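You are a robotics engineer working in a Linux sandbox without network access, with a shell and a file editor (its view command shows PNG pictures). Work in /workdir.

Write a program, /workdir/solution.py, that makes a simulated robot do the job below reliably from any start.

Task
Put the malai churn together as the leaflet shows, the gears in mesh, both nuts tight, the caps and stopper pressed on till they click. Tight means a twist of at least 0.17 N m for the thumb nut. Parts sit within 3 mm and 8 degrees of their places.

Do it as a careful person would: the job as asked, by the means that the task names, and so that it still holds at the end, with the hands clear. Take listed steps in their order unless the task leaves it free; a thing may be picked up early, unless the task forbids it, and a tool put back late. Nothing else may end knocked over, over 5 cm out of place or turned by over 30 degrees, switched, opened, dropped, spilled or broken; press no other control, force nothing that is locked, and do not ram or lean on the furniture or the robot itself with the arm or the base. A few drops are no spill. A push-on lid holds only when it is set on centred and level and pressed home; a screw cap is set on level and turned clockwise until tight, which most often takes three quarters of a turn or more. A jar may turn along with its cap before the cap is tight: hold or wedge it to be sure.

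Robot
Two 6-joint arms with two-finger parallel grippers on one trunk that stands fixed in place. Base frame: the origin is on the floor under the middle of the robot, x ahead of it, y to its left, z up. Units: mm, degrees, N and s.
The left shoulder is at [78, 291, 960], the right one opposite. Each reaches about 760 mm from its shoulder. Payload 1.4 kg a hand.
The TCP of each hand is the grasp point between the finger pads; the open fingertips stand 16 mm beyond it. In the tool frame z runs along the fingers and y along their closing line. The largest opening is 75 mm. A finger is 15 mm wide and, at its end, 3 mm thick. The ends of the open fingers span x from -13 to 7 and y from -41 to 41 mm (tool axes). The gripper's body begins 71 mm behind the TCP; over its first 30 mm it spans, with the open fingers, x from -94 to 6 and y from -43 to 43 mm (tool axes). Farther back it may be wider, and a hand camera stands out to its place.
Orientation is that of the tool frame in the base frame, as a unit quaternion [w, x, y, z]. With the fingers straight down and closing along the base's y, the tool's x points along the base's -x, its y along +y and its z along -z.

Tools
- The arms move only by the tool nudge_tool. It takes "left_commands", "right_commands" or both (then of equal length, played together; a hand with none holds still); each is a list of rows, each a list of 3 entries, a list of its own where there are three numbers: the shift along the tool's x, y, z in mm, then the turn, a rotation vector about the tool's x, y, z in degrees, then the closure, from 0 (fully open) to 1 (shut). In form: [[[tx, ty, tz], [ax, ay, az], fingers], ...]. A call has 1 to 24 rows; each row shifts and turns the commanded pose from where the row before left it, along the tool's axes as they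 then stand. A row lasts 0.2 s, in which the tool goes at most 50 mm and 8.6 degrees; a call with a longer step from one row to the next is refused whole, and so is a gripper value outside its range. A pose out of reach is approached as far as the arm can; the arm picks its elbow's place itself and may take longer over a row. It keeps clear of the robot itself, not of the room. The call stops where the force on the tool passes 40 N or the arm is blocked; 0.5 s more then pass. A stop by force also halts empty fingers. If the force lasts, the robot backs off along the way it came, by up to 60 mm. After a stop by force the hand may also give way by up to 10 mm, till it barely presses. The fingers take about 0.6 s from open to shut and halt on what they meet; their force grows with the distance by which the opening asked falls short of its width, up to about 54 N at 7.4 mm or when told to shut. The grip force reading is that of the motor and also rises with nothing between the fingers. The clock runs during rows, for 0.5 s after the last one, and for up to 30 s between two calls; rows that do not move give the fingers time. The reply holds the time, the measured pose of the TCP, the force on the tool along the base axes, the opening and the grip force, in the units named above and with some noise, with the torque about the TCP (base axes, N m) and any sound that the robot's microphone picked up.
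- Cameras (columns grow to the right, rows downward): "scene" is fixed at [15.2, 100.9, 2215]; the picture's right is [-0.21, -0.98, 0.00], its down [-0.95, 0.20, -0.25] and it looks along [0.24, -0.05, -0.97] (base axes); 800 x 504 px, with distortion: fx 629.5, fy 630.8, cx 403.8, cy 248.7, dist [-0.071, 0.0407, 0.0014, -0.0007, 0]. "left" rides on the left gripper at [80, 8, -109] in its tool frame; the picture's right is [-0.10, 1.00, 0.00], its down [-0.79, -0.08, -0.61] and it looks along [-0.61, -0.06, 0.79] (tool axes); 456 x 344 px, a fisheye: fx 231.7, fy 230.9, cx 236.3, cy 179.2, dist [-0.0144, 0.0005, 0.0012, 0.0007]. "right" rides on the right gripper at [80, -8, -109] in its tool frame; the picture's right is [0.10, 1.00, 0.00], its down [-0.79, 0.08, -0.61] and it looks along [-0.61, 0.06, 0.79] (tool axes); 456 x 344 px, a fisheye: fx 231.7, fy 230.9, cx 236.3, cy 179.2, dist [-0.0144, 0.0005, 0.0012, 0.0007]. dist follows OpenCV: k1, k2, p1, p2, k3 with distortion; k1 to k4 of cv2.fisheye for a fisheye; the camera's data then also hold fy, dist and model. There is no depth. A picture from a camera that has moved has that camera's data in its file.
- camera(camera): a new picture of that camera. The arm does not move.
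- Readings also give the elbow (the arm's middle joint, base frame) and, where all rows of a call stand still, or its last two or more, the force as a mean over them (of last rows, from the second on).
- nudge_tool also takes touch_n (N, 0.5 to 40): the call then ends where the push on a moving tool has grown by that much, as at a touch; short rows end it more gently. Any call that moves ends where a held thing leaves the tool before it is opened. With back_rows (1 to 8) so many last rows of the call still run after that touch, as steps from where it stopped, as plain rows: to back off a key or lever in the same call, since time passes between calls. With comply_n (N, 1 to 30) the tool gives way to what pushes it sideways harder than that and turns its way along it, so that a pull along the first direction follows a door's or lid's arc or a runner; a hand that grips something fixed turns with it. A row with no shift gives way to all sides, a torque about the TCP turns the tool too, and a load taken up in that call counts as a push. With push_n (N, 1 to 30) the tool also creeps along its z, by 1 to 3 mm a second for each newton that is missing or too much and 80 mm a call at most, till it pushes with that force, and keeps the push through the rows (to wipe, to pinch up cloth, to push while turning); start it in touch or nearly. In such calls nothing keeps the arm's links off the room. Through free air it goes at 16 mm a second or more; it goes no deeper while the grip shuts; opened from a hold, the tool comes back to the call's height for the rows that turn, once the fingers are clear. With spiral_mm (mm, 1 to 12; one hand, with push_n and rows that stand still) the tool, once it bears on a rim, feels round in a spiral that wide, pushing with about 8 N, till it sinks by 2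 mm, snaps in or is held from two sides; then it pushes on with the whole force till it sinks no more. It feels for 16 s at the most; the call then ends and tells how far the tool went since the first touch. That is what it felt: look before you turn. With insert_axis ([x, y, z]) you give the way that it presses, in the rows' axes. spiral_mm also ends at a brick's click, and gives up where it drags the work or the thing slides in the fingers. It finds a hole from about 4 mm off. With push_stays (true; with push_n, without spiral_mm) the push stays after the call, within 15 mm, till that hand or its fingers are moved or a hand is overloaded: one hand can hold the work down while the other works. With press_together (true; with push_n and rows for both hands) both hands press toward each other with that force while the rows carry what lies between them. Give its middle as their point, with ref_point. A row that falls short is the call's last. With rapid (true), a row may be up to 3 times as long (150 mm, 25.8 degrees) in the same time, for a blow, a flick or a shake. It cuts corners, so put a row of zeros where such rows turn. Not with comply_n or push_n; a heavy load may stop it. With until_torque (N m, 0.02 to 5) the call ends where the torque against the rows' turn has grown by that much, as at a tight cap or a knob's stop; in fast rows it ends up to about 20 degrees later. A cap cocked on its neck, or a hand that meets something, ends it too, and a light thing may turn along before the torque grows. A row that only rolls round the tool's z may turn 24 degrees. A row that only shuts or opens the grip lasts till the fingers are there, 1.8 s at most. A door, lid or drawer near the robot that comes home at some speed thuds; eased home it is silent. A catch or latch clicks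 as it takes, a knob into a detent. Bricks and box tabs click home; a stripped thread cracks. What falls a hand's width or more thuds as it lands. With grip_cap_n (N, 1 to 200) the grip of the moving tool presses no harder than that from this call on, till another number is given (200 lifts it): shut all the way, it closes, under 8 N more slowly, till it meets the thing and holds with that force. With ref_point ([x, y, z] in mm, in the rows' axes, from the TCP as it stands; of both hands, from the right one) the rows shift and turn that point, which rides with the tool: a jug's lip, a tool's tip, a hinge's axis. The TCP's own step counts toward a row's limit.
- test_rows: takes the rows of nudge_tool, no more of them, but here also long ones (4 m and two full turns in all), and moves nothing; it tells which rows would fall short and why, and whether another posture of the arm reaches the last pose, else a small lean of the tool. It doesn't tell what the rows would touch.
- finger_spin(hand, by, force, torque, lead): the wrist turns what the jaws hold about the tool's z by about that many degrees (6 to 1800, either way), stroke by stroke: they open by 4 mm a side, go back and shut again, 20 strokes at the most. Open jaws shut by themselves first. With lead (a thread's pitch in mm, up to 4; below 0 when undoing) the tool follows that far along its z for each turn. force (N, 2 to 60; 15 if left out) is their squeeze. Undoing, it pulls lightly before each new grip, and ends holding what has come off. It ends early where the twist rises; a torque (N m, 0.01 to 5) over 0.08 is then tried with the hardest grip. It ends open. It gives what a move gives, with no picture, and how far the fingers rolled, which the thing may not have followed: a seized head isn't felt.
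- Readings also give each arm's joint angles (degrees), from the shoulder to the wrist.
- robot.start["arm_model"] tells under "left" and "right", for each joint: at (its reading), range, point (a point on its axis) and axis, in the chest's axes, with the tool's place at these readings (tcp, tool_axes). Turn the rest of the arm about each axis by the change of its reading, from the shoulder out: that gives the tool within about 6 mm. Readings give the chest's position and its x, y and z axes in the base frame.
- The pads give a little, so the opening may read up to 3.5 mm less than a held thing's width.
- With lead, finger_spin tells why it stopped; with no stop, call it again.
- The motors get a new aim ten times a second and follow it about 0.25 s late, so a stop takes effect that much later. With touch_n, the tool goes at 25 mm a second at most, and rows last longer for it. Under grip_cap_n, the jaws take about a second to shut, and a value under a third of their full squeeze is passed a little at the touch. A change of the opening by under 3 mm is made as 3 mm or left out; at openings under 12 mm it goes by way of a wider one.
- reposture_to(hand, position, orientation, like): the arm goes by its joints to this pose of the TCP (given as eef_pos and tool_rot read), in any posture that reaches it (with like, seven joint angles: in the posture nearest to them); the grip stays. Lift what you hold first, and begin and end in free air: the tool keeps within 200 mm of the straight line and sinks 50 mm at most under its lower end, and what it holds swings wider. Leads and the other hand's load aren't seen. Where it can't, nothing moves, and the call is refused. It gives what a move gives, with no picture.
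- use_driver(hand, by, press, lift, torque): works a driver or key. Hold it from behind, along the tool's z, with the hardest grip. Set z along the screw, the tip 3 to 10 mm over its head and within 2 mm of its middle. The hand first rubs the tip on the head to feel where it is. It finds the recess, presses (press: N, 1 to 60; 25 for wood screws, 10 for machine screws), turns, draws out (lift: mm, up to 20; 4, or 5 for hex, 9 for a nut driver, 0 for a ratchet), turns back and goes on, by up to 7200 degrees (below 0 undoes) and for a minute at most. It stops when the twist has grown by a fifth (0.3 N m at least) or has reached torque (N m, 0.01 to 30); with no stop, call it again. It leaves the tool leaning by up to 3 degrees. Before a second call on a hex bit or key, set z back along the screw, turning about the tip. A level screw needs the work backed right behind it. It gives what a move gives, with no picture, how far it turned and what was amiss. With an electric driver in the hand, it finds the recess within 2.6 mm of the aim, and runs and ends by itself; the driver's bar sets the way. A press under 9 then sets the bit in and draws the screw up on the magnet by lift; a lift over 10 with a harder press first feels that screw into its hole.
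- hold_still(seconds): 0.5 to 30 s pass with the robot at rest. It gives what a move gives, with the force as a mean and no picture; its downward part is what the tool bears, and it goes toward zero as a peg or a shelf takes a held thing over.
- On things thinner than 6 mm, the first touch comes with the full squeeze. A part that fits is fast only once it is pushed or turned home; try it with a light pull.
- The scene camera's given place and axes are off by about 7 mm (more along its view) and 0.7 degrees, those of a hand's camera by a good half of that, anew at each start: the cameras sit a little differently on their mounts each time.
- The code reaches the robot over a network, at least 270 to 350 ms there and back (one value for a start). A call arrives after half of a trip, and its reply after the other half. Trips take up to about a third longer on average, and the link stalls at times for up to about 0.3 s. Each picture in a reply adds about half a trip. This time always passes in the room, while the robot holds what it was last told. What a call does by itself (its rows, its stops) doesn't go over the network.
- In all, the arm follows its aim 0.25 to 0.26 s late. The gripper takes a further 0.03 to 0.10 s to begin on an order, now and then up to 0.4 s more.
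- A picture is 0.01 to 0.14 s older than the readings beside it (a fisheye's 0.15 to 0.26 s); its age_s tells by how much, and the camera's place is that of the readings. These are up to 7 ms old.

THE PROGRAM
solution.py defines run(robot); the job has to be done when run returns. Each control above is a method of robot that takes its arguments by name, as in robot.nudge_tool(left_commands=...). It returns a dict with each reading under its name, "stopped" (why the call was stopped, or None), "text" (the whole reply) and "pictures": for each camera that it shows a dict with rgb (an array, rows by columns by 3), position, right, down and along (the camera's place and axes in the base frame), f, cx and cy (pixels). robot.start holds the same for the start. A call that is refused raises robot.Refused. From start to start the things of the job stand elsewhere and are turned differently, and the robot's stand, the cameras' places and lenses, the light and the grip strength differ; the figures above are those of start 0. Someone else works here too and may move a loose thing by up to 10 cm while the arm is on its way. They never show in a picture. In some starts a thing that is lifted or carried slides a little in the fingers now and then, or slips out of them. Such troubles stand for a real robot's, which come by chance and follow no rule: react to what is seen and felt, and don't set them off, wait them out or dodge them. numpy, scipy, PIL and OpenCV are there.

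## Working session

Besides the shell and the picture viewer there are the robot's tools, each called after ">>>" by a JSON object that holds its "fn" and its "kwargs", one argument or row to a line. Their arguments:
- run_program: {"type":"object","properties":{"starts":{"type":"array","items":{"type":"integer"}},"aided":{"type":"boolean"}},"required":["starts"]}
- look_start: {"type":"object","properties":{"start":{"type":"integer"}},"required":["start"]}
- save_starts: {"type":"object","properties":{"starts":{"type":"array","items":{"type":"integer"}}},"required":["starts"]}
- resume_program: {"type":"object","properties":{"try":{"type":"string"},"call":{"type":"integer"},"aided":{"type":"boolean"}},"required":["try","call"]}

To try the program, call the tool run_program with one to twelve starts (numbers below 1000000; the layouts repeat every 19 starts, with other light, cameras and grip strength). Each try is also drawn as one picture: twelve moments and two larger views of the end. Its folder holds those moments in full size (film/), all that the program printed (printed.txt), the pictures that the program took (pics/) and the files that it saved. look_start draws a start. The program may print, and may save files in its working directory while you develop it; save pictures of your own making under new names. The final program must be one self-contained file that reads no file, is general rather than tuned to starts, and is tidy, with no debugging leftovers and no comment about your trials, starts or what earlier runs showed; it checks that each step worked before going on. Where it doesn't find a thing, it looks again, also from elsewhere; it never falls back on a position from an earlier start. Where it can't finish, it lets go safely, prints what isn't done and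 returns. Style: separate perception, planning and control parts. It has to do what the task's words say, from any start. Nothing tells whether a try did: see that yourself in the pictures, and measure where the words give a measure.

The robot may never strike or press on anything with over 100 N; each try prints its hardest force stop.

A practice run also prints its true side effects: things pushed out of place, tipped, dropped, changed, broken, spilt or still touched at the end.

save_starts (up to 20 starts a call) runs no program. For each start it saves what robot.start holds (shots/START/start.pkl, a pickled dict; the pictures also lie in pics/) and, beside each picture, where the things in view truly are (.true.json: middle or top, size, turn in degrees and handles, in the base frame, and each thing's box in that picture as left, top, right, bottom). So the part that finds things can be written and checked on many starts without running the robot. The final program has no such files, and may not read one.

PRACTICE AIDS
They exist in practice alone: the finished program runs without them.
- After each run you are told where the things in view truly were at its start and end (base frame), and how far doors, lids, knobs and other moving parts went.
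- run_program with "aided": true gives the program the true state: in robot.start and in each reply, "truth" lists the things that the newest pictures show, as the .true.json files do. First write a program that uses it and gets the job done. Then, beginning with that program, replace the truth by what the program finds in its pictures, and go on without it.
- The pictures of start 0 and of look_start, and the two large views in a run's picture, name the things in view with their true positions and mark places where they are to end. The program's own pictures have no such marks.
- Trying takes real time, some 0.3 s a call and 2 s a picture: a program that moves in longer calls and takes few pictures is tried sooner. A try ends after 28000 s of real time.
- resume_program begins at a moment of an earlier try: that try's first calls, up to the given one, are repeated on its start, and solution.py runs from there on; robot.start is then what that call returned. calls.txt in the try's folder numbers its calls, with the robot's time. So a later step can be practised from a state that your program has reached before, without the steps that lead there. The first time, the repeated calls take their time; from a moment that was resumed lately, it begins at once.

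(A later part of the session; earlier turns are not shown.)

```bash
cd /workdir && cat src/e_survey.py
```

```text
# ======================================================================================================
# Perception: the table from above
# ======================================================================================================

class Plan:
    """A level grid, seen from above: rows run along x, columns along y."""

    def __init__(self, low, high, cell):
        self.cell = cell
        self.xy = np.stack(np.meshgrid(*(np.arange(a, b, cell) for a, b in zip(low, high)), indexing="ij"), -1)

    def points(self, z):
        return np.dstack([self.xy, np.full(self.xy.shape[:2], z)])

    def mosaic(self, views, z, image_of):
        """The median of the views' images laid out on the level z, and where any of them is valid and not NaN."""
        layers = [np.full(self.xy.shape[:2], np.inf)]
        for view in views:
            uv = view.project(self.points(z))
            layers.append(np.where(view.shows(uv), sample(image_of(view), uv), np.inf))
        layers = np.sort(layers, axis=0)
        count = np.isfinite(layers).sum(0)
        middle = np.take_along_axis(layers, np.array([(count - 1) // 2, count // 2]), 0).mean(0)
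        return np.where(count > 0, middle, 0).astype(np.float32), count > 0

    def kernel(self, outline, yaw, half):
        """A mask, half cells to each side, of an outline turned by yaw."""
        corners = np.rint((outline @ rot(EZ * yaw)[:2, :2].T / self.cell + half)[:, ::-1] * 16).astype(np.int32)
        return cv2.fillPoly(np.zeros((2 * half + 1,) * 2, np.uint8), [corners], 1, shift=4).astype(np.float32)

    def contrast(self, image, known, inner, outer, yaw=0.0):
        """For each cell, the image's mean inside the inner outline less its mean between that and the outer one."""
        half = math.ceil(np.linalg.norm(outer, axis=1).max() / self.cell)
        inside, known = self.kernel(inner, yaw, half), known.astype(np.float32)
        total = lambda values, kernel: cv2.filter2D(values, -1, kernel, borderType=cv2.BORDER_CONSTANT)
        mean = lambda kernel: total(image * known, kernel) / (total(known, kernel) + 0.1 * kernel.sum())
        return mean(inside) - mean(self.kernel(outer, yaw, half) * (1 - inside))

    def peak(self, score):
        at = np.unravel_index(np.argmax(score), score.shape)
        return float(score[at]), self.xy[at]


TOP = Plan((100, -760), (950, 760), 5.0)
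WORKSPACE = (np.abs(TOP.xy - [440, 0]) < [220, 570]).all(2)


def colour_cast(views):
    """How warm the bare table looks to a camera; much of the workspace is bare, and the rest is mostly warmer."""
    warm, known = TOP.mosaic(views, TABLE, warmth)
    return float(np.quantile(warm[known & WORKSPACE], 0.3))


def find_board(views, side):
    """The wooden board on that side of the robot (1 left, -1 right)."""
    wood, known = TOP.mosaic(views, BOARD_TOP, woodness)
    shapes, here = (rectangle(-140, 140, -125, 125), rectangle(-165, 165, -150, 150)), WORKSPACE & (side * TOP.xy[..., 1] > 60)
    _, xy, yaw = strongest((*TOP.peak(TOP.contrast(wood, known, *shapes, yaw) * here), yaw) for yaw in range(-40, 41, 4))
    return Body("board", BOARD, upright([*xy, TABLE], yaw))


def table_colour(views, boards):
    """The colour of the bare table, sampled behind the boards and between them; it serves as the camera's white."""
    a, b = (board.T[:3, 3] for board in boards)
    P = [(a + b) / 2 + [x, y, 0] for x in range(-140, 141, 20) for y in range(-120, 121, 20) if math.hypot(x, y) > 90]
    P = np.array([p for p in P if min(board.distance(p[None])[0] for board in boards) > 20])
    seen = [sample(view.light, view.project(P)[:, None])[view.shows(view.project(P)), 0] for view in views]
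    seen = np.vstack(seen)
    return np.median(seen / seen.sum(1, keepdims=True), axis=0) * np.median(seen.sum(1))


def find_table_edges(views, boards):
    """The x of the table's front edge and the y of its right edge, where the wall is."""
    bare, known = TOP.mosaic(views, TABLE, lambda view: view.tint("table"))
    x, y = TOP.xy[:, 0, 0], TOP.xy[0, :, 1]
    middle, right = np.mean([board.T[:2, 3] for board in boards], axis=0), boards[1].T[1, 3] - 140

    def onset(profile, places, allowed):
        rise = np.convolve(profile, np.r_[np.ones(8), -np.ones(8)], "same")
        return float(places[np.argmax(np.where(allowed, rise, -np.inf))])

    across, along = (y > right - 60) & (y < middle[1] + 300), np.abs(x - middle[0]) < 140
    front = onset(bare[:, across].mean(1), x, x < middle[0] - 100)
    return front, onset(bare[along].sum(0) / (known[along].sum(0) + 1), y, y < right)


def find_leaflet(views, boards):
    """The leaflet, found by its pale foot behind the boards."""
    pale, known = TOP.mosaic(views, TABLE + 3, lambda view: view.tint("paper"))
    shapes = rectangle(0, 40, -210, 210), rectangle(-35, 40, -230, 230)
    behind = TOP.xy[..., 0] > min(board.T[0, 3] for board in boards)
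    _, xy, yaw = strongest((*TOP.peak(TOP.contrast(pale, known, *shapes, yaw) * behind), yaw) for yaw in range(-30, 31, 2))
    return Body("leaflet", LEAFLET, upright([*xy, TABLE], yaw))


def find_pot(views, low, high, lidded=False):
    """The pot or the lid on it, sought between two corners, with the share of its edges that the views bear out."""
    plan = Plan(low, high, 2.0)
    if lidded:
        teal = plan.mosaic(views, TABLE + RIM + LID_TOP, lambda view: view.tint("teal"))
        _, xy = plan.peak(plan.contrast(*teal, circle(59), circle(75)))
        body = Body("lid", SOLIDS["lid"], upright([*xy, TABLE + RIM]))
    else:
        steep = plan.mosaic(views, TABLE + RIM, steepness)
        _, xy = plan.peak(sum(plan.contrast(*steep, circle(r), circle(70)) * r * r * sign for r, sign in ((60.5, 1), (52.5, -1))))
        body = Body("pot", SOLIDS["pot"], upright([*xy, TABLE]))
    views = nearest(views, [*xy, TABLE + RIM], 5)
    slide(body, views, [], lattice(12))
    fit(body, views, information([5, 5, 0.3, 0.2, 0.2, 0.01]), reaches=(6, 4, 3))
    _, body = strongest((support(twin, views, reach=3), twin) for twin in map(body.turned, range(0, 180, 3)))
    return fit(body, views, information([3, 3, 0.3, 0.2, 0.2, 3]), reaches=(3, 3, 2, 2)), body


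def find_spindle(views, boards):
    """The spindle and its holder near a corner of a board, with the share of their edges that the views bear out."""
    found = []
    for board, x, y in itertools.product(boards, (-HOLDER[0], HOLDER[0]), (-HOLDER[1], HOLDER[1])):
        holder, spindle = (Body(name, SOLIDS[name], board.T @ upright([x, y, 10])) for name in ("holder", "spindle"))
        score = fit(spindle, nearest(views, spindle.middle, 5), information([2, 2, 0.2, 0.2, 0.2, 0.1]), [holder, spindle],
                    riders=[holder])
        found.append((score, spindle, holder))
    return strongest(found)


def nearest(views, point, count, reach=math.inf):
    """The nearest views that show a point and what is round it."""
    around = np.asarray(point) + 12 * np.array([0 * EX, EX, -EX, EY, -EY])
    distance = lambda view: np.linalg.norm(view.T[:3, 3] - point)
    return sorted((v for v in views if distance(v) < reach and v.shows(v.project(around)).all()), key=distance)[:count]


# ======================================================================================================
# Perception: telling the parts and how they lie
# ======================================================================================================

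FLAT = information([4, 4, 0.3, 0.3, 0.3, 15])  # the weights of guesses for a part that stands, and for any other
LOOSE = information([4, 4, 1.5, 10, 10, 15])


def blanked(image, view, bodies):
    """The image with NaN where the bodies are."""
    mask = np.zeros(image.shape, np.uint8)
    for body in bodies:
        X = apply(inv(view.T) @ body.T, body.solid.points[::3])
        if X[:, 2].min() > 0:
            fill_hull(mask, view.pixels(X), 1)
    return np.where(cv2.dilate(mask, np.ones((3, 3), np.uint8)), np.float32("nan"), image)


def sightings(views, world, name=None):
    """Places where the views show something new that is like the named part, or like anything; the clearest first."""
    plan, patch, scores = Plan((60, -700), (850, 700), 2.5), KINDS[name].patch if name else 12, []
    images = {view: blanked(view.tint(KINDS[name].colour) if name else steepness(view), view, world.parts) for view in views}
    for level in (BOARD_TOP + 5, TABLE + 5):
        image, known = plan.mosaic(views, level, images.get)
        scores.append(plan.contrast(image, known, circle(patch), circle(1.3 * patch + 14)) * known)
    off_board = world.board_distance(plan.points(TABLE + 5))
    shade = ramp(level_distance(plan.xy, world.named("pot")[0].middle), 85, 70)
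    score = np.where(off_board < 0, scores[0], np.maximum(*scores)) * world.on_table(plan.xy)
    score *= (1 - 0.5 * ramp(off_board, 50, 150)) * (1 - 0.6 * shade)
    for _ in range(8):
        clarity, xy = plan.peak(score)
        if clarity > 0.08:
            yield np.array([*xy, BOARD_TOP + 5])
        score[level_distance(plan.xy, xy) < patch + 9] = 0


def centred(spot, views, name):
    """The middle of the part's coloured patch at a spot."""
    kind, reach = KINDS[name], SOLIDS[name].radius
    plan = Plan(spot[:2] - 1.6 * reach, spot[:2] + 1.6 * reach, max(1.0, reach / 20))
    tint, _ = plan.mosaic(views, spot[2], lambda view: view.tint(kind.colour))
    xy = spot[:2]
    for _ in range(4):
        weights = tint * (np.linalg.norm(plan.xy - xy, axis=2) < 1.1 * reach)
        xy = (np.tensordot(weights, plan.xy, 2) + xy) / (weights.sum() + 1)
    return np.array([*xy, spot[2]])


def ways_to_lie(name, spot, world):
    """The part in each pose in which it may rest at a spot, with the heights by which that pose may be off."""
    kind, solid = KINDS[name], SOLIDS[name]
    faces = [rot(EZ * yaw) @ rot(EX * flip) for yaw in kind.yaws for flip in (0, 180)[:1 if kind.two_faced else 2]]
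    sides = [rot(EZ * yaw) @ R for R in kind.sides for yaw in range(0, 180 if kind.two_faced else 360, 20)]
    for level, R in itertools.product(set(world.ground(spot + lattice(1) * 7)), faces + sides):
        T = pose([*(spot - R @ kind.centre)[:2], level - (solid.points @ R[2]).min()], R)
        yield Body(name, solid, T, abs(R[2, 2]) > 0.999), (0,)
    for outward, face, angle in itertools.product(world.ledges(spot, solid.radius), faces, kind.leans):
        R = rot(np.cross(EZ, outward) * angle) @ face
        P = apply(pose(spot - R @ kind.centre, R), solid.points)
        yield Body(name, solid, pose(spot - R @ kind.centre + EZ * (world.ground(P) - P[:, 2]).max(), R), False), (-5, -2.5, 0, 2.5)


def likeness(body, views, others):
    """How well the body's silhouette covers its colour in the views (0 to 1)."""
    both, either, into = 0.0, 1.0, inv(body.T)
    steps = np.linspace(-1, 1, 27)
    disc = np.array([(a, b) for a in steps for b in steps if a * a + b * b <= 1])
    for view in views:
        eye = view.T[:3, 3]
        distance = np.linalg.norm(body.middle - eye)
        uv = view.project(body.middle) + disc * (body.solid.radius + 4) * view.focal / distance
        uv = uv[view.shows(uv)]
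        if len(uv):
            ends = eye + view.rays(uv) * (distance + body.solid.radius)
            covered = body.solid.hides(apply(into, ends), apply(into, eye))
            tint = sample(view.tint(KINDS[body.name].colour), uv[:, None])[:, 0]
            for other in others:
                tint[other.solid.hides(apply(inv(other.T), ends), apply(inv(other.T), eye)) & ~covered] = 0
            both, either = both + tint @ covered, either + np.maximum(tint, covered).sum()
    return both / either


def hollowness(body, views):
    """How much darker the body's holes look than their rims (-1 to 1)."""
    total = 0.0
    for view, (z, r) in itertools.product(views, KINDS[body.name].holes):
        facing = unit(view.T[:3, 3] - apply(body.T, EZ * z)) @ body.T[:3, 2] * (1 if z else -1)
        rings = np.array([np.c_[circle(radius, n=12), np.full(12, z)] for radius in (r / 2, r + 1.7)])
        hole, rim = np.log(sample(view.light, view.project(apply(body.T, rings))).mean(2) + 50)
        total += ramp(facing, 0.2, 0.6) * np.clip(np.quantile(rim, 0.3) - np.median(hole), -1, 1)
    return total / len(views)


def overturned(body):
    return body.at(body.T @ pose(2 * KINDS[body.name].centre, rot(EX * 180)))


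def recognise(name, spot, views, world):
    """The named part as it best fits the views at a spot, and a score for that (0 to 1)."""
    kind, spot = KINDS[name], centred(spot, views, name)
    parts = [part for part in world.parts if part.distance(spot[None])[0] < SOLIDS[name].radius + 20]
    others, guesses = parts + world.boards, []

    def merit(body):
        afloat = ramp(abs(world.ground_gap(body)), 1.5, 7)
        return likeness(body, views, parts) / 3 + 0.12 * (hollowness(body, views) - afloat) + 0.03 * body.flat

    def fitted(body, reaches=(4, 3, 3, 2, 2)):
        borne = fit(body, views, FLAT if body.flat else LOOSE, others, reaches)
        return 2 / 3 * borne + merit(body), body

    for body, heights in ways_to_lie(name, spot, world):
        guesses.append((slide(body, views, others, lattice(9, heights)) + merit(body), body))
    guesses = [body for _, body in sorted(guesses, key=lambda guess: -guess[0])]
    score, body = strongest(map(fitted, guesses[:6] + [body for body in guesses[6:] if body.flat][:2]))
    if not body.flat and not kind.two_faced:
        score, body = strongest([(score, body), fitted(overturned(body))])
    if kind.twins:
        _, twin = strongest((support(twin, views, others), twin) for twin in map(body.turned, kind.twins))
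        body.T = twin.T
        score, _ = fitted(body, (2, 2))
    return score, overturned(body) if kind.two_faced and tilt(body.T) > 90 else body


# ======================================================================================================
# Perception: the part in the hand, and the churn as it grows
# ======================================================================================================

def fit_held(view, body, spread, guess=None):
    """Fits a body in the hand, which may be off by spread across, between and down the fingers' pads."""
    closing = view.tool[:3, 1]
    across = unit(np.cross(EZ, closing))
    axes = np.array([across, closing, np.cross(across, closing)]).T
    weight = information(spread, axes, body.T[:3, :3] @ view.held.grip.pinch) + spin_lock(body)
    return fit(body, [view], weight, (), (3, 2, 2), guess, slop=VIEW_SLOP / 10)


def best_shifted(view, axis, angles, shifts, doubt):
    """The part in the hand, turned about its pinched point and shifted as suits the picture best; less is likelier."""
    body = view.held.body_at(view.tool)
    pinch = apply(body.T, view.held.grip.pinch)
    turned = [(angle, body.at(pose(pinch, rot(axis * angle)) @ pose(-pinch) @ body.T)) for angle in angles]
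    costs = doubt * np.linalg.norm(shifts, axis=1)
    return strongest((slide(twin, [view], [], shifts, costs) - doubt * abs(angle) / 2, twin) for angle, twin in turned)[1]


def see_taken(view):
    """Fits a part that has just been gripped; it may have been pushed or turned on the ground. Returns the share borne out."""
    held = view.held
    across = unit(np.cross(EZ, view.tool[:3, 1]))
    angles = [0] if is_round(held.body) and tilt(held.origin) < 4 else range(-12, 13, 3)
    twins = held.body_at(view.tool), best_shifted(view, EZ, angles, np.outer(np.arange(-9, 9.1, 0.5), across), 0.006)
    held.borne, twin = strongest((fit_held(view, twin, [2, 0.4, 0.35, 0.5, 0.7, 3]), twin) for twin in twins)
    log(' taken %.2f' % held.borne, difference(inv(view.tool) @ twin.T, held.T), 'off grip', difference(inv(view.tool) @ twin.T, inv(held.grip.T)), truth(twin))  #D
    held.body.T = twin.T
    held.T = held.anchor = inv(view.tool) @ twin.T
    return held.borne


def see_held(view):
    """Fits the part in the hand anew; it may have slid along the fingers, swung or turned. Returns the share borne out."""
    held, closing = view.held, view.tool[:3, 1]
    twin = held.body_at(view.tool)
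    borne = fit_held(view, twin, [0.2, 0.3, 1.0, 0.4, 0.6, 1.3], view.tool @ held.anchor)
    if borne < max(0.8 * held.borne, 0.3):
        shifts = np.outer(np.arange(-10, 14.1, 0.5), unit(closing * closing[2] - EZ))
        axes = [closing] + [twin.T[:3, 2]] * (not is_round(held.body))
        rivals = [best_shifted(view, axis, range(-24, 25, 3), shifts, 0.006) for axis in axes]
        score, rival = strongest((fit_held(view, rival, [0.7, 0.3, 1.5, 0.5, 2, 3]), rival) for rival in rivals)
        if score - 0.004 * np.linalg.norm(difference(rival.T, twin.T)[3:]) > max(0.3, borne + 0.12):
            log(' SLID', '%.2f %.2f' % (borne, score), difference(rival.T, twin.T))  #D
            borne, twin, held.anchor = score, rival, inv(view.tool) @ rival.T
    log(' held %.2f' % borne, difference(inv(view.tool) @ twin.T, held.T), truth(twin))  #D
    held.body.T, held.T, held.borne = twin.T, inv(view.tool) @ twin.T, (held.borne + borne) / 2
    return borne


def is_round(body):
    return body.name in KINDS and len(KINDS[body.name].yaws) == 1


def spin_lock(body):
    """A weight that keeps a round part from being turned about its own axis."""
    return information([1e3, 1e3, 1e3, 1e3, 1e3, 0.1 if is_round(body) else 1e3], body.T[:3, :3])


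class Churn:
    """The pot with the parts that are on it so far."""

    def __init__(self, pot):
        self.parts, self.hosts, self.filled, self.views = [pot], {}, {}, []

    def __getitem__(self, name):
        return next((part for part in self.parts if part.name == name), None)

    def add(self, part, place):
        self.parts.append(part)
        self.hosts[part], self.filled[place], self.views = self[place.host], part, []

    def remove(self, place):
        part = self.filled.pop(place)
        self.parts.remove(part)
        del self.hosts[part]

    def borne_by(self, host):
        return [body for part in self.hosts if self.hosts[part] is host for body in (part, *self.borne_by(part))]

    def seat(self, place, yaw, above=0.0):
        return self[place.host].T @ upright((*place.xy, place.z + above), yaw)

    def mouth(self, place, k, yaw, above=0.0):
        host, top, _ = place.mouths[k]
        return pose(apply(self[host].T, (*place.xy, top + above)), self.seat(place, yaw)[:3, :3])

    def relocate(self, found):
        """Moves the whole churn to where the pot or its lid has been found anew."""
        old = self[found.name].T
        T = min((found.T, found.turned(180).T), key=lambda T: abs(difference(T, old)[5]))
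        move(self.parts, T @ inv(old))
        self.views = []

    def follow_nut(self, view, before, after, turned):
        """Finds the churn again after a nut has been taken from before to after, and turned clockwise by that much."""
        lid, shift = self["lid"], (after - before) * [1, 1, 0]
        twins = [lid.at(upright(before + shift, -angle) @ pose(-before) @ lid.T) for angle in range(0, round(turned) + 4, 2)]
        _, twin = strongest((slide(twin, [view], [], lattice(3)), twin) for twin in twins)
        move(self.parts, twin.T @ inv(lid.T))
        self.views = []

    def hover(self, place, yaw):
        """Where a part waits over its place, clear of the whole churn."""
        top = max(apply(part.T, part.solid.points)[:, 2].max() for part in self.parts)
        return self.mouth(place, 0, yaw, max(33.0, top + 12 - self.mouth(place, 0, yaw)[2, 3]))

    def yaws(self, place):
        """The yaws that suit a place; for the small gear, those at which its teeth fall between the crank's."""
        if place.name != "gear":
            return place.yaws
        crank, spindle = self["crank"].T, self["spindle"].T
        line = heading(spindle[:3, 3] - crank[:3, 3])
        clash = lambda yaw: abs(wrap((heading(crank[:3, 0]) - line) * 26 / 360 + (heading(spindle[:3, 0]) + yaw - line) / 36 - 0.5, 1))
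        return sorted(place.yaws, key=clash)[:2]

    def refit(self, body, views, weight, guess=None, riders=(), reaches=(3, 2, 2)):
        before = body.T
        score = fit(body, views, weight, self.parts, reaches, guess, riders)
        move([part for part in self.borne_by(body) if part not in riders], body.T @ inv(before))
        return score

    def check(self, part, place, views):
        """How well the views bear out a part where it is thought to be, and how well and where else on its way there."""
        others, free = [body for body in self.parts if body is not part], 3 * (len(views) > 1)
        seated = part.at(part.T)
        slide(seated, views, others, lattice(free))
        shifts = lattice(free, np.arange(2, self.mouth(place, 0, 0, 4)[2, 3] - part.T[2, 3], 1.5))
        twins = map(part.turned, [0] if is_round(part) else range(-16, 17, 4))
        _, raised = strongest((slide(twin, views, others, shifts), twin) for twin in twins)
        scores = (fit(seated, views, information([1, 1, 0.7, 0.7, 0.7, 4]) + spin_lock(part), others, (3, 2, 2)),
                  fit(raised, views, information([1, 1, 1.5, 5, 5, 5]) + spin_lock(part), others, (3, 2, 2)))
        log('CHECK', part.name, len(views), '%.2f %.2f' % scores, difference(seated.T, part.T)[[2, 5]], difference(raised.T, part.T), truth(part))  #D
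        return *scores, raised

    def fit_pot(self, view, reaches):
        pot, lid = self["pot"], self["lid"]
        level = upright((*pot.T[:2, 3], TABLE), heading(pot.T[:3, 0]))
        return self.refit(pot, [view], information([4, 4, 1, 0.3, 0.3, 4]), level, [lid] if lid else [], reaches), pot.T

    def see(self, view):
        """Fits the pot, the lid and the spindle to a new picture. Tells whether the churn is seen there."""
        pot, lid, spindle = self["pot"], self["lid"], self["spindle"]
        if lid:
            centred_pot = lid.T @ upright(-EZ * RIM, 180 * (lid.T[:3, 0] @ pot.T[:3, 0] < 0))
            move([pot, *(nut for nut in self.parts if nut.name == "nut")], centred_pot @ inv(pot.T))
        top, before = lid or pot, pot.T
        borne, T = self.fit_pot(view, (4, 3, 2, 2))
        if borne < 0.45:
            move(self.parts, before @ inv(pot.T))
            _, twin = strongest((slide(twin, [view], [], lattice(14)), twin) for twin in map(top.turned, range(-20, 21, 4)))
            move(self.parts, twin.T @ inv(top.T))
            score, found = self.fit_pot(view, (4, 3, 2, 2))
            log(' pot sought %.2f %.2f' % (borne, score), difference(found, before))  #D
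            borne, T = (score, found) if score > max(0.33, borne + 0.08) else (borne, T)
        move(self.parts, (T if borne > 0.25 else before) @ inv(pot.T))
        if borne <= 0.25:
            log(' POT UNSEEN %.2f' % borne)  #D
            return False
        move(self.views, pot.T @ inv(before))
        self.views = (self.views if lid else self.views[:1] + self.views[1:][-1:])[-2:] + [view]
        log(' pot %.2f' % borne, difference(pot.T, before), pot.T[:3, 3])  #D
        if lid:
            self.refit(lid, self.views, information([0.4, 0.4, 0.2, 0.1, 0.1, 0.4]))
            log(' lid', difference(inv(pot.T) @ lid.T, pose()))  #D
        if spindle:
            self.see_spindle(0 if self["bush"] else 3 if lid else 7)
        return True

    def see_spindle(self, play):
        """Fits the spindle, whose top can lean by play to any side. It is thought to stay unless the views tell otherwise."""
        lid, spindle, lever = self["lid"], self["spindle"], SPINDLE_TOP - PIVOT
        base = lid.T @ pose(-EZ * RIM) if lid else self["pot"].T
        group, pivot = [spindle, *self.borne_by(spindle)], apply(base, EZ * (SOCKET_TOP - COLLAR + PIVOT))
        top, before = pivot + lever * base[:3, 2], apply(spindle.T, EZ * SPINDLE_TOP)
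        leaning = lambda to: pose(pivot, swing(spindle.T[:3, 2], unit(to - pivot)) @ spindle.T[:3, :3]) @ pose(-EZ * PIVOT)
        move(group, leaning(top) @ inv(spindle.T))
        shifts = np.array([shift for shift in lattice(play) if np.linalg.norm(shift) <= play])
        scores = -2.0 * ramp(level_distance(top + shifts, before), 0.7, 3.5)
        for view, body in itertools.product(self.views, group):
            edges = edges_of(body, view, [part for part in self.parts if part is not body])
            if edges is not None:
                scores = scores + edges.match(shifts, (edges.points[:, 2] - pivot[2]) / lever)
        move(group, leaning(top + shifts[np.argmax(scores)]) @ inv(spindle.T))
        self.refit(spindle, self.views, information([0.3, 0.3, 0.2, 0.35, 0.35, 1.5], None, PIVOT * EZ))
        log(' spindle', 'yaw %.1f' % heading((inv(base) @ spindle.T)[:3, 0]), 'top', (apply(spindle.T, EZ * SPINDLE_TOP) - top)[:2], shifts[np.argmax(scores)][:2], truth(spindle)[-24:])  #D
```

```bash
cd /workdir && cat src/f_planning.py
```

```text
# ======================================================================================================
# Planning: free ways and places to look from
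# ======================================================================================================

ROOMY = 30.0  # clearances are not told apart beyond this
CRUISE = TABLE + 55  # no loose part reaches higher, wherever it may have got to


def gap_between(a, b):
    return (cdist(a[:, :3], b[:, :3]) - a[:, 3:] - b[:, 3]).min()


class World:
    """Everything that is known to stand on the table or in the robot's way."""

    def __init__(self):
        self.fixtures, self.boards, self.parts = [Body("slab", SLAB, pose())], [], []
        self.front = self.wall = -math.inf
        self.setbacks, self.chance = 0, np.random.default_rng(0)

    def whim(self):
        """A chance term for ratings. It grows with each setback, so that a plan which has failed gives way to others."""
        return self.chance.normal(0, min(self.setbacks, 4))

    @property
    def bodies(self):
        return self.fixtures + self.boards + self.parts

    def named(self, name):
        return [part for part in self.parts if part.name == name]

    def swapped(self, part, other):
        """A copy of this world with another body instead of a part."""
        world = copy.copy(self)
        world.parts = [other if body is part else body for body in self.parts]
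        return world

    def near(self, body):
        """The other bodies that may hide some of this one."""
        return [b for b in self.boards + self.parts if b is not body and b.distance(body.middle[None])[0] < body.solid.radius + 30]

    def on_table(self, xy, margin=0.0):
        """Whether these places are on the table, and not behind the leaflet's foot or far from both boards."""
        P = np.concatenate([xy, np.full(xy.shape[:-1] + (1,), TABLE + 5)], -1).reshape(-1, 3)
        near = self.board_distance(P) < 260
        clear = np.min([body.distance(P) for body in self.fixtures], axis=0) > max(margin, 12)
        return (near & clear & (P[:, 0] > self.front + margin) & (P[:, 1] > self.wall + margin)).reshape(xy.shape[:-1])

    def board_distance(self, P):
        return np.min([board.distance(P.reshape(-1, 3)) for board in self.boards], axis=0).reshape(P.shape[:-1])

    def ground(self, P):
        """The height of the table or the board under each point."""
        on = [np.all(np.abs(apply(inv(board.T), P)[:, :2]) < BOARD.high[:2] - 1, axis=1) for board in self.boards]
        return np.where(np.any(on, axis=0), BOARD_TOP, TABLE)

    def ground_gap(self, body):
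        """How far a body is above the table and the boards; negative if it is sunk into them."""
        P = apply(body.T, body.solid.points)
        return min(P[:, 2].min() - TABLE, self.board_distance(P).min())

    def ledges(self, point, reach):
        """The outward directions of the boards' edges that are within reach of a point."""
        for board in self.boards:
            local = apply(inv(board.T), point)
            beyond = np.abs(local[:2]) - BOARD.high[:2]
            for k in (0, 1):
                if abs(beyond[k]) < reach and beyond[1 - k] < reach:
                    yield board.T[:3, k] * np.sign(local[k])

    def ledge_distance(self, P):
        beyond = [(np.abs(apply(inv(board.T), P)[:, :2]) - BOARD.high[:2] + 1).max(1) for board in self.boards]
        return np.abs(beyond).min(0)

    def room(self, P, part):
        """How far each point is from all that stands on the table, the part and the boards apart."""
        return np.min([body.distance(P) for body in self.fixtures + self.parts if body is not part], axis=0)

    def body_clearance(self, balls):
        near = balls[balls[:, 0] - balls[:, 3] < SLAB.high[0] + ROOMY]
        return (SLAB.distance(near[:, :3]) - near[:, 3]).min(initial=ROOMY)

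    def clearance(self, balls, ignore=(), floor=TABLE):
        gap = min(ROOMY, (balls[:, 2] - balls[:, 3]).min() - floor, (balls[:, 1] - balls[:, 3]).min() - self.wall - 10)
        for body in self.bodies:
            if body not in ignore:
                near = np.linalg.norm(balls[:, :3] - body.middle, axis=1) - balls[:, 3] < body.solid.radius + gap
                if near.any():
                    gap = min(gap, (body.distance(balls[near, :3]) - balls[near, 3]).min())
        return gap


class Planner:
    """Plans for one arm, with the other arm at its resting place."""

    def __init__(self, world, arm, width=None, ignore=()):
        self.world, self.arm, self.kin = world, arm, arm.kin
        self.hand = hand_balls(arm.width if width is None else width)
        self.hand[self.hand[:, 2] < -30, 3] += 3.0
        self.ignore, self.cargo = list(ignore), np.zeros((0, 4))
        if arm.held:
            points = arm.held.body.solid.points
            points = apply(arm.held.T, points[::len(points) // 120 + 1])
            self.cargo = np.c_[points, np.zeros(len(points))]
            self.ignore.append(arm.held.body)
        other = arm.rig.other(arm)
        strangers = other.balls(other.home)
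        self.strangers = strangers[(strangers[:, 3] > 6) | (np.arange(len(strangers)) % 4 == 0)]

    def clearance(self, q, laden=True, floor=TABLE):
        T = self.kin.fk(q)
        hand = np.vstack([carried(T, self.hand)] + [carried(T, self.cargo)] * laden)
        upper, fore = self.kin.link_balls(q)
        balls = np.vstack([hand, fore])
        return min(self.world.clearance(balls, self.ignore, floor), gap_between(balls, self.strangers) - 8.0,
                   gap_between(hand, upper) + 8.0, self.world.body_clearance(carried(T, OPEN_HAND)))

    def rate(self, T, away=None, graze=0.0):
        """How well the tool can stand at T and come there from T shifted by away; None if it can't.

        The hand may come nearer to things than usual by graze."""
        away = -30 * T[:3, 2] if away is None else away
        q = self.kin.ik(T)
        if q is None or self.clearance(q, False) < -1.2 - graze:
            return None
        high, near = (self.kin.ik(shifted(T, d)) for d in (away, 5 * unit(away)))
        if high is None or near is None:
            return None
        room = min(self.clearance(near, False), self.clearance(high, False))
        slack = min(np.minimum(p - self.kin.limits[:, 0], self.kin.limits[:, 1] - p).min() for p in (q, high))
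        if room < 1.0 - graze:
            return None
        return min(room, 6.0) + min(slack, 20) / 5 - abs(q[5]) / 40 - max(0, 45 - q[2]) / 10 + self.world.whim() / 2

    def straight(self, A, B, step=15.0):
        """Postures along a straight line of the tool, or None."""
        x = difference(B, A)
        count = math.ceil(max(np.linalg.norm(x[:3]) / step, np.linalg.norm(x[3:]) / 5, 1))
        leg = [self.kin.ik(nudged(A, x * k / count), 0.0) for k in range(1, count + 1)]
        return None if any(q is None for q in leg) else leg

    def sweep(self, a, b):
        """Postures between two postures."""
        count = math.ceil(max(np.abs(b - a)[:3].max() / 2.5, np.abs(b - a).max() / 7, 1))
        return [a + (b - a) * k / count for k in range(1, count + 1)]

    def raised(self, q, height, gap=-math.inf):
        """A leg from the posture up to a height; it slants where plumb up is out of reach or not free by the gap."""
        T = self.kin.fk(q)
        if height < T[2, 3] + 5:
            return []
        inward = unit((self.kin.foot - T[:3, 3]) * [1, 1, 0])
        for pull in [inward * k for k in (0, 8, 20, -20, 45, -45, 80, -80, 130)] + [EX * k for k in (30, 60, 100)]:
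            leg = self.straight(T, shifted(T, pull + EZ * (height - T[2, 3])))
            if leg and self.free(leg, gap):
                return leg
        return None

    def free(self, leg, gap, floor=TABLE):
        return gap == -math.inf or all(self.clearance(q, floor=floor) >= gap for q in leg[::-1])

    def route(self, start, goal, margin=15.0, cruise=CRUISE):
        """Legs that bring the arm from posture to posture by the lowest free way, or None."""
        ends = [min(margin, self.clearance(q)) - 2.0 for q in (start, goal)]
        low = min(self.kin.fk(q)[2, 3] for q in (start, goal))
        for height in low + np.array([0, 25, 50, 80, 110, 140, 180, 230, 290]):
            up, down = self.raised(start, height, ends[0]), self.raised(goal, height, ends[1])
            if up is None or down is None:
                continue
            across = self.sweep((up or [start])[-1], (down or [goal])[-1])
            short = np.abs(across[-1] - start).max() < 8
            if self.free(across, min(ends)) if short else self.free(across, margin - 2.0, cruise - margin):
                return [leg for leg in (up, across, down[-2::-1] + [goal] if down else []) if leg]
        return None

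    def detour(self, start, goal):
        """Legs from posture to posture by way of the arm's resting place, or None."""
        halves = self.route(start, self.arm.home, 8.0), self.route(self.arm.home, goal, 8.0)
        return None if None in halves else halves[0] + halves[1]

    def stroke(self, point):
        """The longest run of postures in which the tool turns clockwise round the plumb line through a point."""
        outward, runs = heading(point - self.kin.foot), [[]]
        for slant in (0, 10, 18):
            turns = [rot(EZ * (outward + yaw)) @ rot(-EY * slant) @ DOWN for yaw in range(100, -101, -10)]
            postures = [self.kin.ik(pose(point + EZ * slant / 12 - R @ PAD, R), 6.0) for R in turns]
            groups = itertools.groupby(postures, lambda q: q is not None and self.clearance(q, False) > 1)
            runs += [list(run) for free, run in groups if free]
            if max(map(len, runs)) > 10:
                break
        return max(runs, key=len)

    def viewpoint(self, target, size, bearing):
        """A posture from which the camera sees all within size of the target, looking about along the bearing."""
        outward = heading(target - self.kin.foot)
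        tall = [body for body in self.world.parts + self.world.fixtures if body.distance(target[None])[0] > 12]
        for distance in (115 + size) * np.array([1, 1.15, 1.35, 1.65, 2.1]):
            above = min(26.0, 40 - math.degrees(size / distance))
            for slope, swerve in ((36, 0), (36, 20), (36, -20), (48, 0), (22, 0), (48, 30), (48, -30), (8, 0)):
                eye = target + rot(EZ * (bearing + swerve)) @ rot(-EY * slope) @ EZ * distance
                if any(body.solid.hides(apply(inv(body.T), target[None]), apply(inv(body.T), eye))[0] for body in tall):
                    continue
                for rise, turn in itertools.product((above, above - 10), (0, 0.4)):
                    yaw = bearing + swerve + turn * wrap(outward - bearing - swerve)
                    R = rot(EZ * yaw) @ rot(-EY * (slope + rise - 37)) @ DOWN
                    q = self.kin.ik(pose(eye - R @ self.arm.mount[:3, 3], R))
                    if q is not None and self.clearance(q, floor=CRUISE - 18) >= 18:
                        return q
        return None


# ======================================================================================================
# Planning: grips, and places to put things down
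# ======================================================================================================

def side_grips(part, skews=(0,)):
    """The grips from any side that suit how the part lies, each with how far the tool leans for it."""
    R, foot = part.T[:3, :3], part.bottom
    for square in itertools.chain(*(from_any_side(*pinch) for pinch in PINCHES[part.name])):
        closing, along = R[2] @ square.T[:3, 1:3]
        if abs(closing) < (0.36 if part.name == "paddle" else 0.27) and along < -0.55:
            for grip in (askew(square, skew) if skew else square for skew in skews):
                balls = carried(grip.T, hand_balls(grip.width + 2))
                if lowest(part.T, balls) > foot - 1.2 and (part.solid.distance(balls[:, :3]) - balls[:, 3]).min() > -1:
                    yield grip, lean(part.T @ grip.T)


def lowest(T, balls):
    return (apply(T, balls[:, :3])[:, 2] - balls[:, 3]).min()


def placings(world, arm, part, churn, place):
    """For each grip with which the arm can reach the part's place: (how well, the grip, the part's yaw there)."""
    grips = UPRIGHT_GRIPS[part.name]
    planner, rated = Planner(world, arm, grips[0].width + 8, [part]), {}
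    seats = {yaw: churn.seat(place, yaw, place.drop) for yaw in churn.yaws(place)}
    away = churn.hover(place, 0)[:3, 3] - churn.seat(place, 0, place.drop)[:3, 3]
    for grip, (yaw, seat) in itertools.product(grips, seats.items()):
        key = tuple(np.round((seat @ grip.T)[:3].ravel(), 2))
        if key not in rated:
            rated[key] = planner.rate(seat @ grip.T, away)
        if rated[key] is not None:
            yield rated[key] - grip.cost, grip, yaw


def plan_mount(world, arm, part, churn, place):
    """The best grip and yaw with which the arm can take the part straight to its place, or None."""
    if tilt(part.T) > 4:
        return None
    planner = Planner(world, arm, UPRIGHT_GRIPS[part.name][0].width + 12, [part])
    pick = functools.lru_cache(None)(lambda grip: planner.rate(part.T @ grip.T))
    return strongest((pick(grip) + rating, grip, yaw) for rating, grip, yaw in placings(world, arm, part, churn, place)
                     if pick(grip) is not None)


def transfers(world, arm, part, options, count, graze=0.0):
    """The first workable ones of some options, each (cost, grip, poses for the part), as (score, grip, pose)."""
    planners = functools.lru_cache(lambda width: Planner(world, arm, width + 12, [part]))
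    picks = functools.lru_cache(None)(lambda grip: planners(grip.width).rate(part.T @ grip.T, graze=graze))
    found = []
    for cost, grip, poses in sorted(options, key=lambda option: option[0] + world.whim() / 2):
        if picks(grip) is not None:
            rated = [(planners(grip.width).rate(T @ grip.T), T) for T in poses]
            workable = [(picks(grip) + rating - cost, grip, T) for rating, T in rated if rating is not None]
            found, count = found + workable, count - bool(workable)
            if count == 0:
                break
    return sorted(found, key=lambda option: -option[0])


def free_spots(world, arms, part):
    """A few places apart from each other where the part can be put down within the arms' easy reach, the best first."""
    xy, radius = Plan((150, -600), (600, 650), 15.0).xy.reshape(-1, 2), part.solid.radius
    P = np.c_[xy, np.zeros(len(xy))][world.on_table(xy, radius + 35)]
    P[:, 2] = world.ground(P)
    room, ledge = world.room(P + 8 * EZ, part) - radius, world.ledge_distance(P) - min(radius, 60)
    stretch = np.max([np.abs(level_distance(P, arm.kin.foot) - 350) for arm in arms], axis=0)
    score = np.minimum(room, 50) + np.minimum(ledge, 30) + 2 * (P[:, 2] - TABLE) - stretch / 4 - (stretch / 40) ** 3
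    score[(room < 5) | (ledge < 3)] = -np.inf
    for _ in range(3):
        if np.isfinite(score).any():
            spot = P[np.argmax(score)]
            yield spot
            score[level_distance(P, spot) < 60] = -np.inf


def ways_down(part, grips, spot, tilts):
    """Options for putting the part down at a spot, tilted by one of the tilts so that the tool leans the less."""
    kind = KINDS[part.name]
    for grip, pick_lean in grips:
        flip = rot(EX * 180) if kind.two_faced and grip.T[2, 2] > 0 else np.eye(3)
        along = flip @ grip.T[:3, 2]
        axis = unit(np.cross(along, -EZ)) if abs(along[2]) < 0.999 else flip @ grip.T[:3, 1]
        axis = EX * math.copysign(1, axis[0]) if kind.bladed and abs(along[2]) < 0.7 else axis
        hidden = apply(inv(grip.T), kind.centre)[0] < -10
        for angle in tilts:
            R = rot(axis * angle) @ flip
            T = pose(-R @ kind.centre * [1, 1, 0] - EZ * (part.solid.points @ R[2]).min(), R)
            put_lean = lean(T @ grip.T)
            if put_lean < 64 and lowest(T @ grip.T, hand_balls(grip.width + 4)) > -1:
                cost = grip.cost + (pick_lean / 30) ** 2 + (put_lean / 30) ** 2 + abs(wrap(angle, 90)) / 8 + 4 * hidden
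                yield cost, grip, (upright(spot, yaw) @ T for yaw, T in zip(range(0, 360, 20), itertools.repeat(T)))


def plan_upright(world, arm, part, taker, graze=0.0, count=6, skews=(0,)):
    """Grips, and poses in which to put the part down within the taker's reach so that it comes to stand on its foot."""
    grips, tilts = list(side_grips(part, skews)), range(0, KINDS[part.name].rights + 1, 5)
    spots = itertools.islice(free_spots(world, [arm, taker], part), count)
    return next(filter(None, (transfers(world, arm, part, ways_down(part, grips, spot, tilts), count, graze) for spot in spots)), [])


def plan_askew(world, arm, part, taker, graze=0.0):
    """Likewise with the closing line tilted, which gets at a squat part under an overhang."""
    squat = is_round(part) and part.solid.high[2] > 12 and part.solid.radius < 25
    return plan_upright(world, arm, part, taker, graze, skews=(20, -20, 27, -27, 34, -34)) if squat else []


def plan_sideways(world, arm, part, taker, graze=0.0):
    """Likewise for laying the part on its side, such that the taker can then set it upright."""
    grips = list(side_grips(part))
    for spot in free_spots(world, [arm, taker], part) if KINDS[part.name].sides else ():
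        for option in transfers(world, arm, part, ways_down(part, grips, spot, (80, 90, 100)), 4, graze)[:12]:
            T = option[2]
            lying = part.at(pose(T[:3, 3], swing(T[:3, 2], unit(T[:3, 2] * [1, 1, 0])) @ T[:3, :3]))
            if plan_upright(world.swapped(part, lying), taker, lying, taker, count=1):
                return [option]
    return []


def plan_drag(world, arm, part):
    """The tool's poses at the start and the end of a drag by the fingertips that brings the part within more grips, or None."""
    P = apply(part.T, part.solid.points)
    top, grips = P[P[:, 2] > P[:, 2].max() - 1].mean(0), [grip for grip, _ in side_grips(part)]
    grips, plans = grips[::len(grips) // 60 + 1], []
    shut, opened = Planner(world, arm, 0.0, [part]), Planner(world, arm, PINCHES[part.name][0][0] + 12, [part])
    turns = [rot(EZ * yaw) @ rot(EX * roll) @ rot(EY * slant) @ DOWN
             for roll, slant, yaw in itertools.product((0, 15, -15), SLANTS, ANY_YAW)]
    turns = [R for R in turns if shut.rate(pose(top - R @ TIPS, R), graze=1.0) is not None]
    for shift in np.vstack([np.c_[circle(distance, n=12), np.zeros(12)] for distance in (14, 28, 50, 80, 110)]):
        swept = np.vstack([P[::4] + shift * share + EZ for share in np.linspace(0.2, 1, 5)])
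        clear = world.board_distance(swept).min() > 0 and world.room(swept, part).min() > 1
        if clear and world.ground(top + shift[None]) == world.ground(top[None]) and world.on_table(P[:, :2] + shift[:2], 8).all():
            swung = rot(EZ * wrap(heading(top + shift - arm.kin.foot) - heading(top - arm.kin.foot)))
            strokes = ((pose(top - R @ TIPS, R), pose(top + shift - S @ TIPS, S)) for R in turns for S in (R, swung @ R))
            count = sum(opened.rate(shifted(part.T, shift) @ grip.T) is not None for grip in grips)
            stroke = count and next((stroke for stroke in strokes if shut.rate(stroke[1], graze=1.0) is not None), None)
            if stroke:
                plans.append((math.log(count) - np.linalg.norm(shift) / 30 + world.whim() / 4, *stroke))
    return strongest(plans)


def handiest(plans, world, taker, part, grips):
    """The first plan after which the taker can take the part by one of the grips, or else the very first."""
    planner = Planner(world, taker, grips[0].width + 12, [part])
    for plan in plans:
        T = plan[2]
        settled = pose(T[:3, 3], swing(T[:3, 2], EZ) @ T[:3, :3])
        if tilt(T) > 45 or sum(planner.rate(settled @ grip.T) is not None for grip in grips) >= len(grips) / 3:
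            return plan
    return plans[0]


def awkwardness(T, arms):
    """By how much the places on a pot at T are too far from the arms, or too near."""
    middles = [level_distance(T[:3, 3], arm.kin.foot) for arm in arms]
    studs = apply(T, [[STUD, 0, 0], [-STUD, 0, 0]])
    reaches = level_distance(studs, arms[1].kin.foot)
    return max(*middles, reaches.max() - 15, 400) - 400 + 290 - min(*middles, reaches.min() + 30, studs[:, 0].min() + 35, 290)


def plan_pot(world, arms, pot):
    """An arm, a grip and a pose that bring the pot within easy reach of both arms, or None if that gains little."""
    xy = Plan((220, -150), (460, 151), 10.0).xy.reshape(-1, 2)
    P = np.c_[xy, np.full(len(xy), TABLE)][world.on_table(xy, 75)]
    P = P[(world.ground(P) == TABLE) & (world.ledge_distance(P) > 70)]
    goals = [(awkwardness(T, arms) + 2 * max(0, 115 - room) + level_distance(p, pot.T[:3, 3]) / 20 + abs(turn) / 8, T)
             for p, room in zip(P, world.room(P + 15 * EZ, pot)) if room > 75
             for turn in (0, 25, -25, 50, -50, 75, -75) for T in [upright(p, heading(pot.T[:3, 0]) + turn)]]
    goals = sorted((goal for goal in goals if goal[0] < awkwardness(pot.T, arms) - 35), key=lambda goal: goal[0])[:80:4]
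    options = [(cost / 5 + (pick_lean / 15) ** 2, grip, [T]) for grip, pick_lean in side_grips(pot) for cost, T in goals]
    plans = [(score, arm, grip, T) for arm in arms for score, grip, T in transfers(world, arm, pot, options, 12)[:1]]
    return strongest(plans)
```

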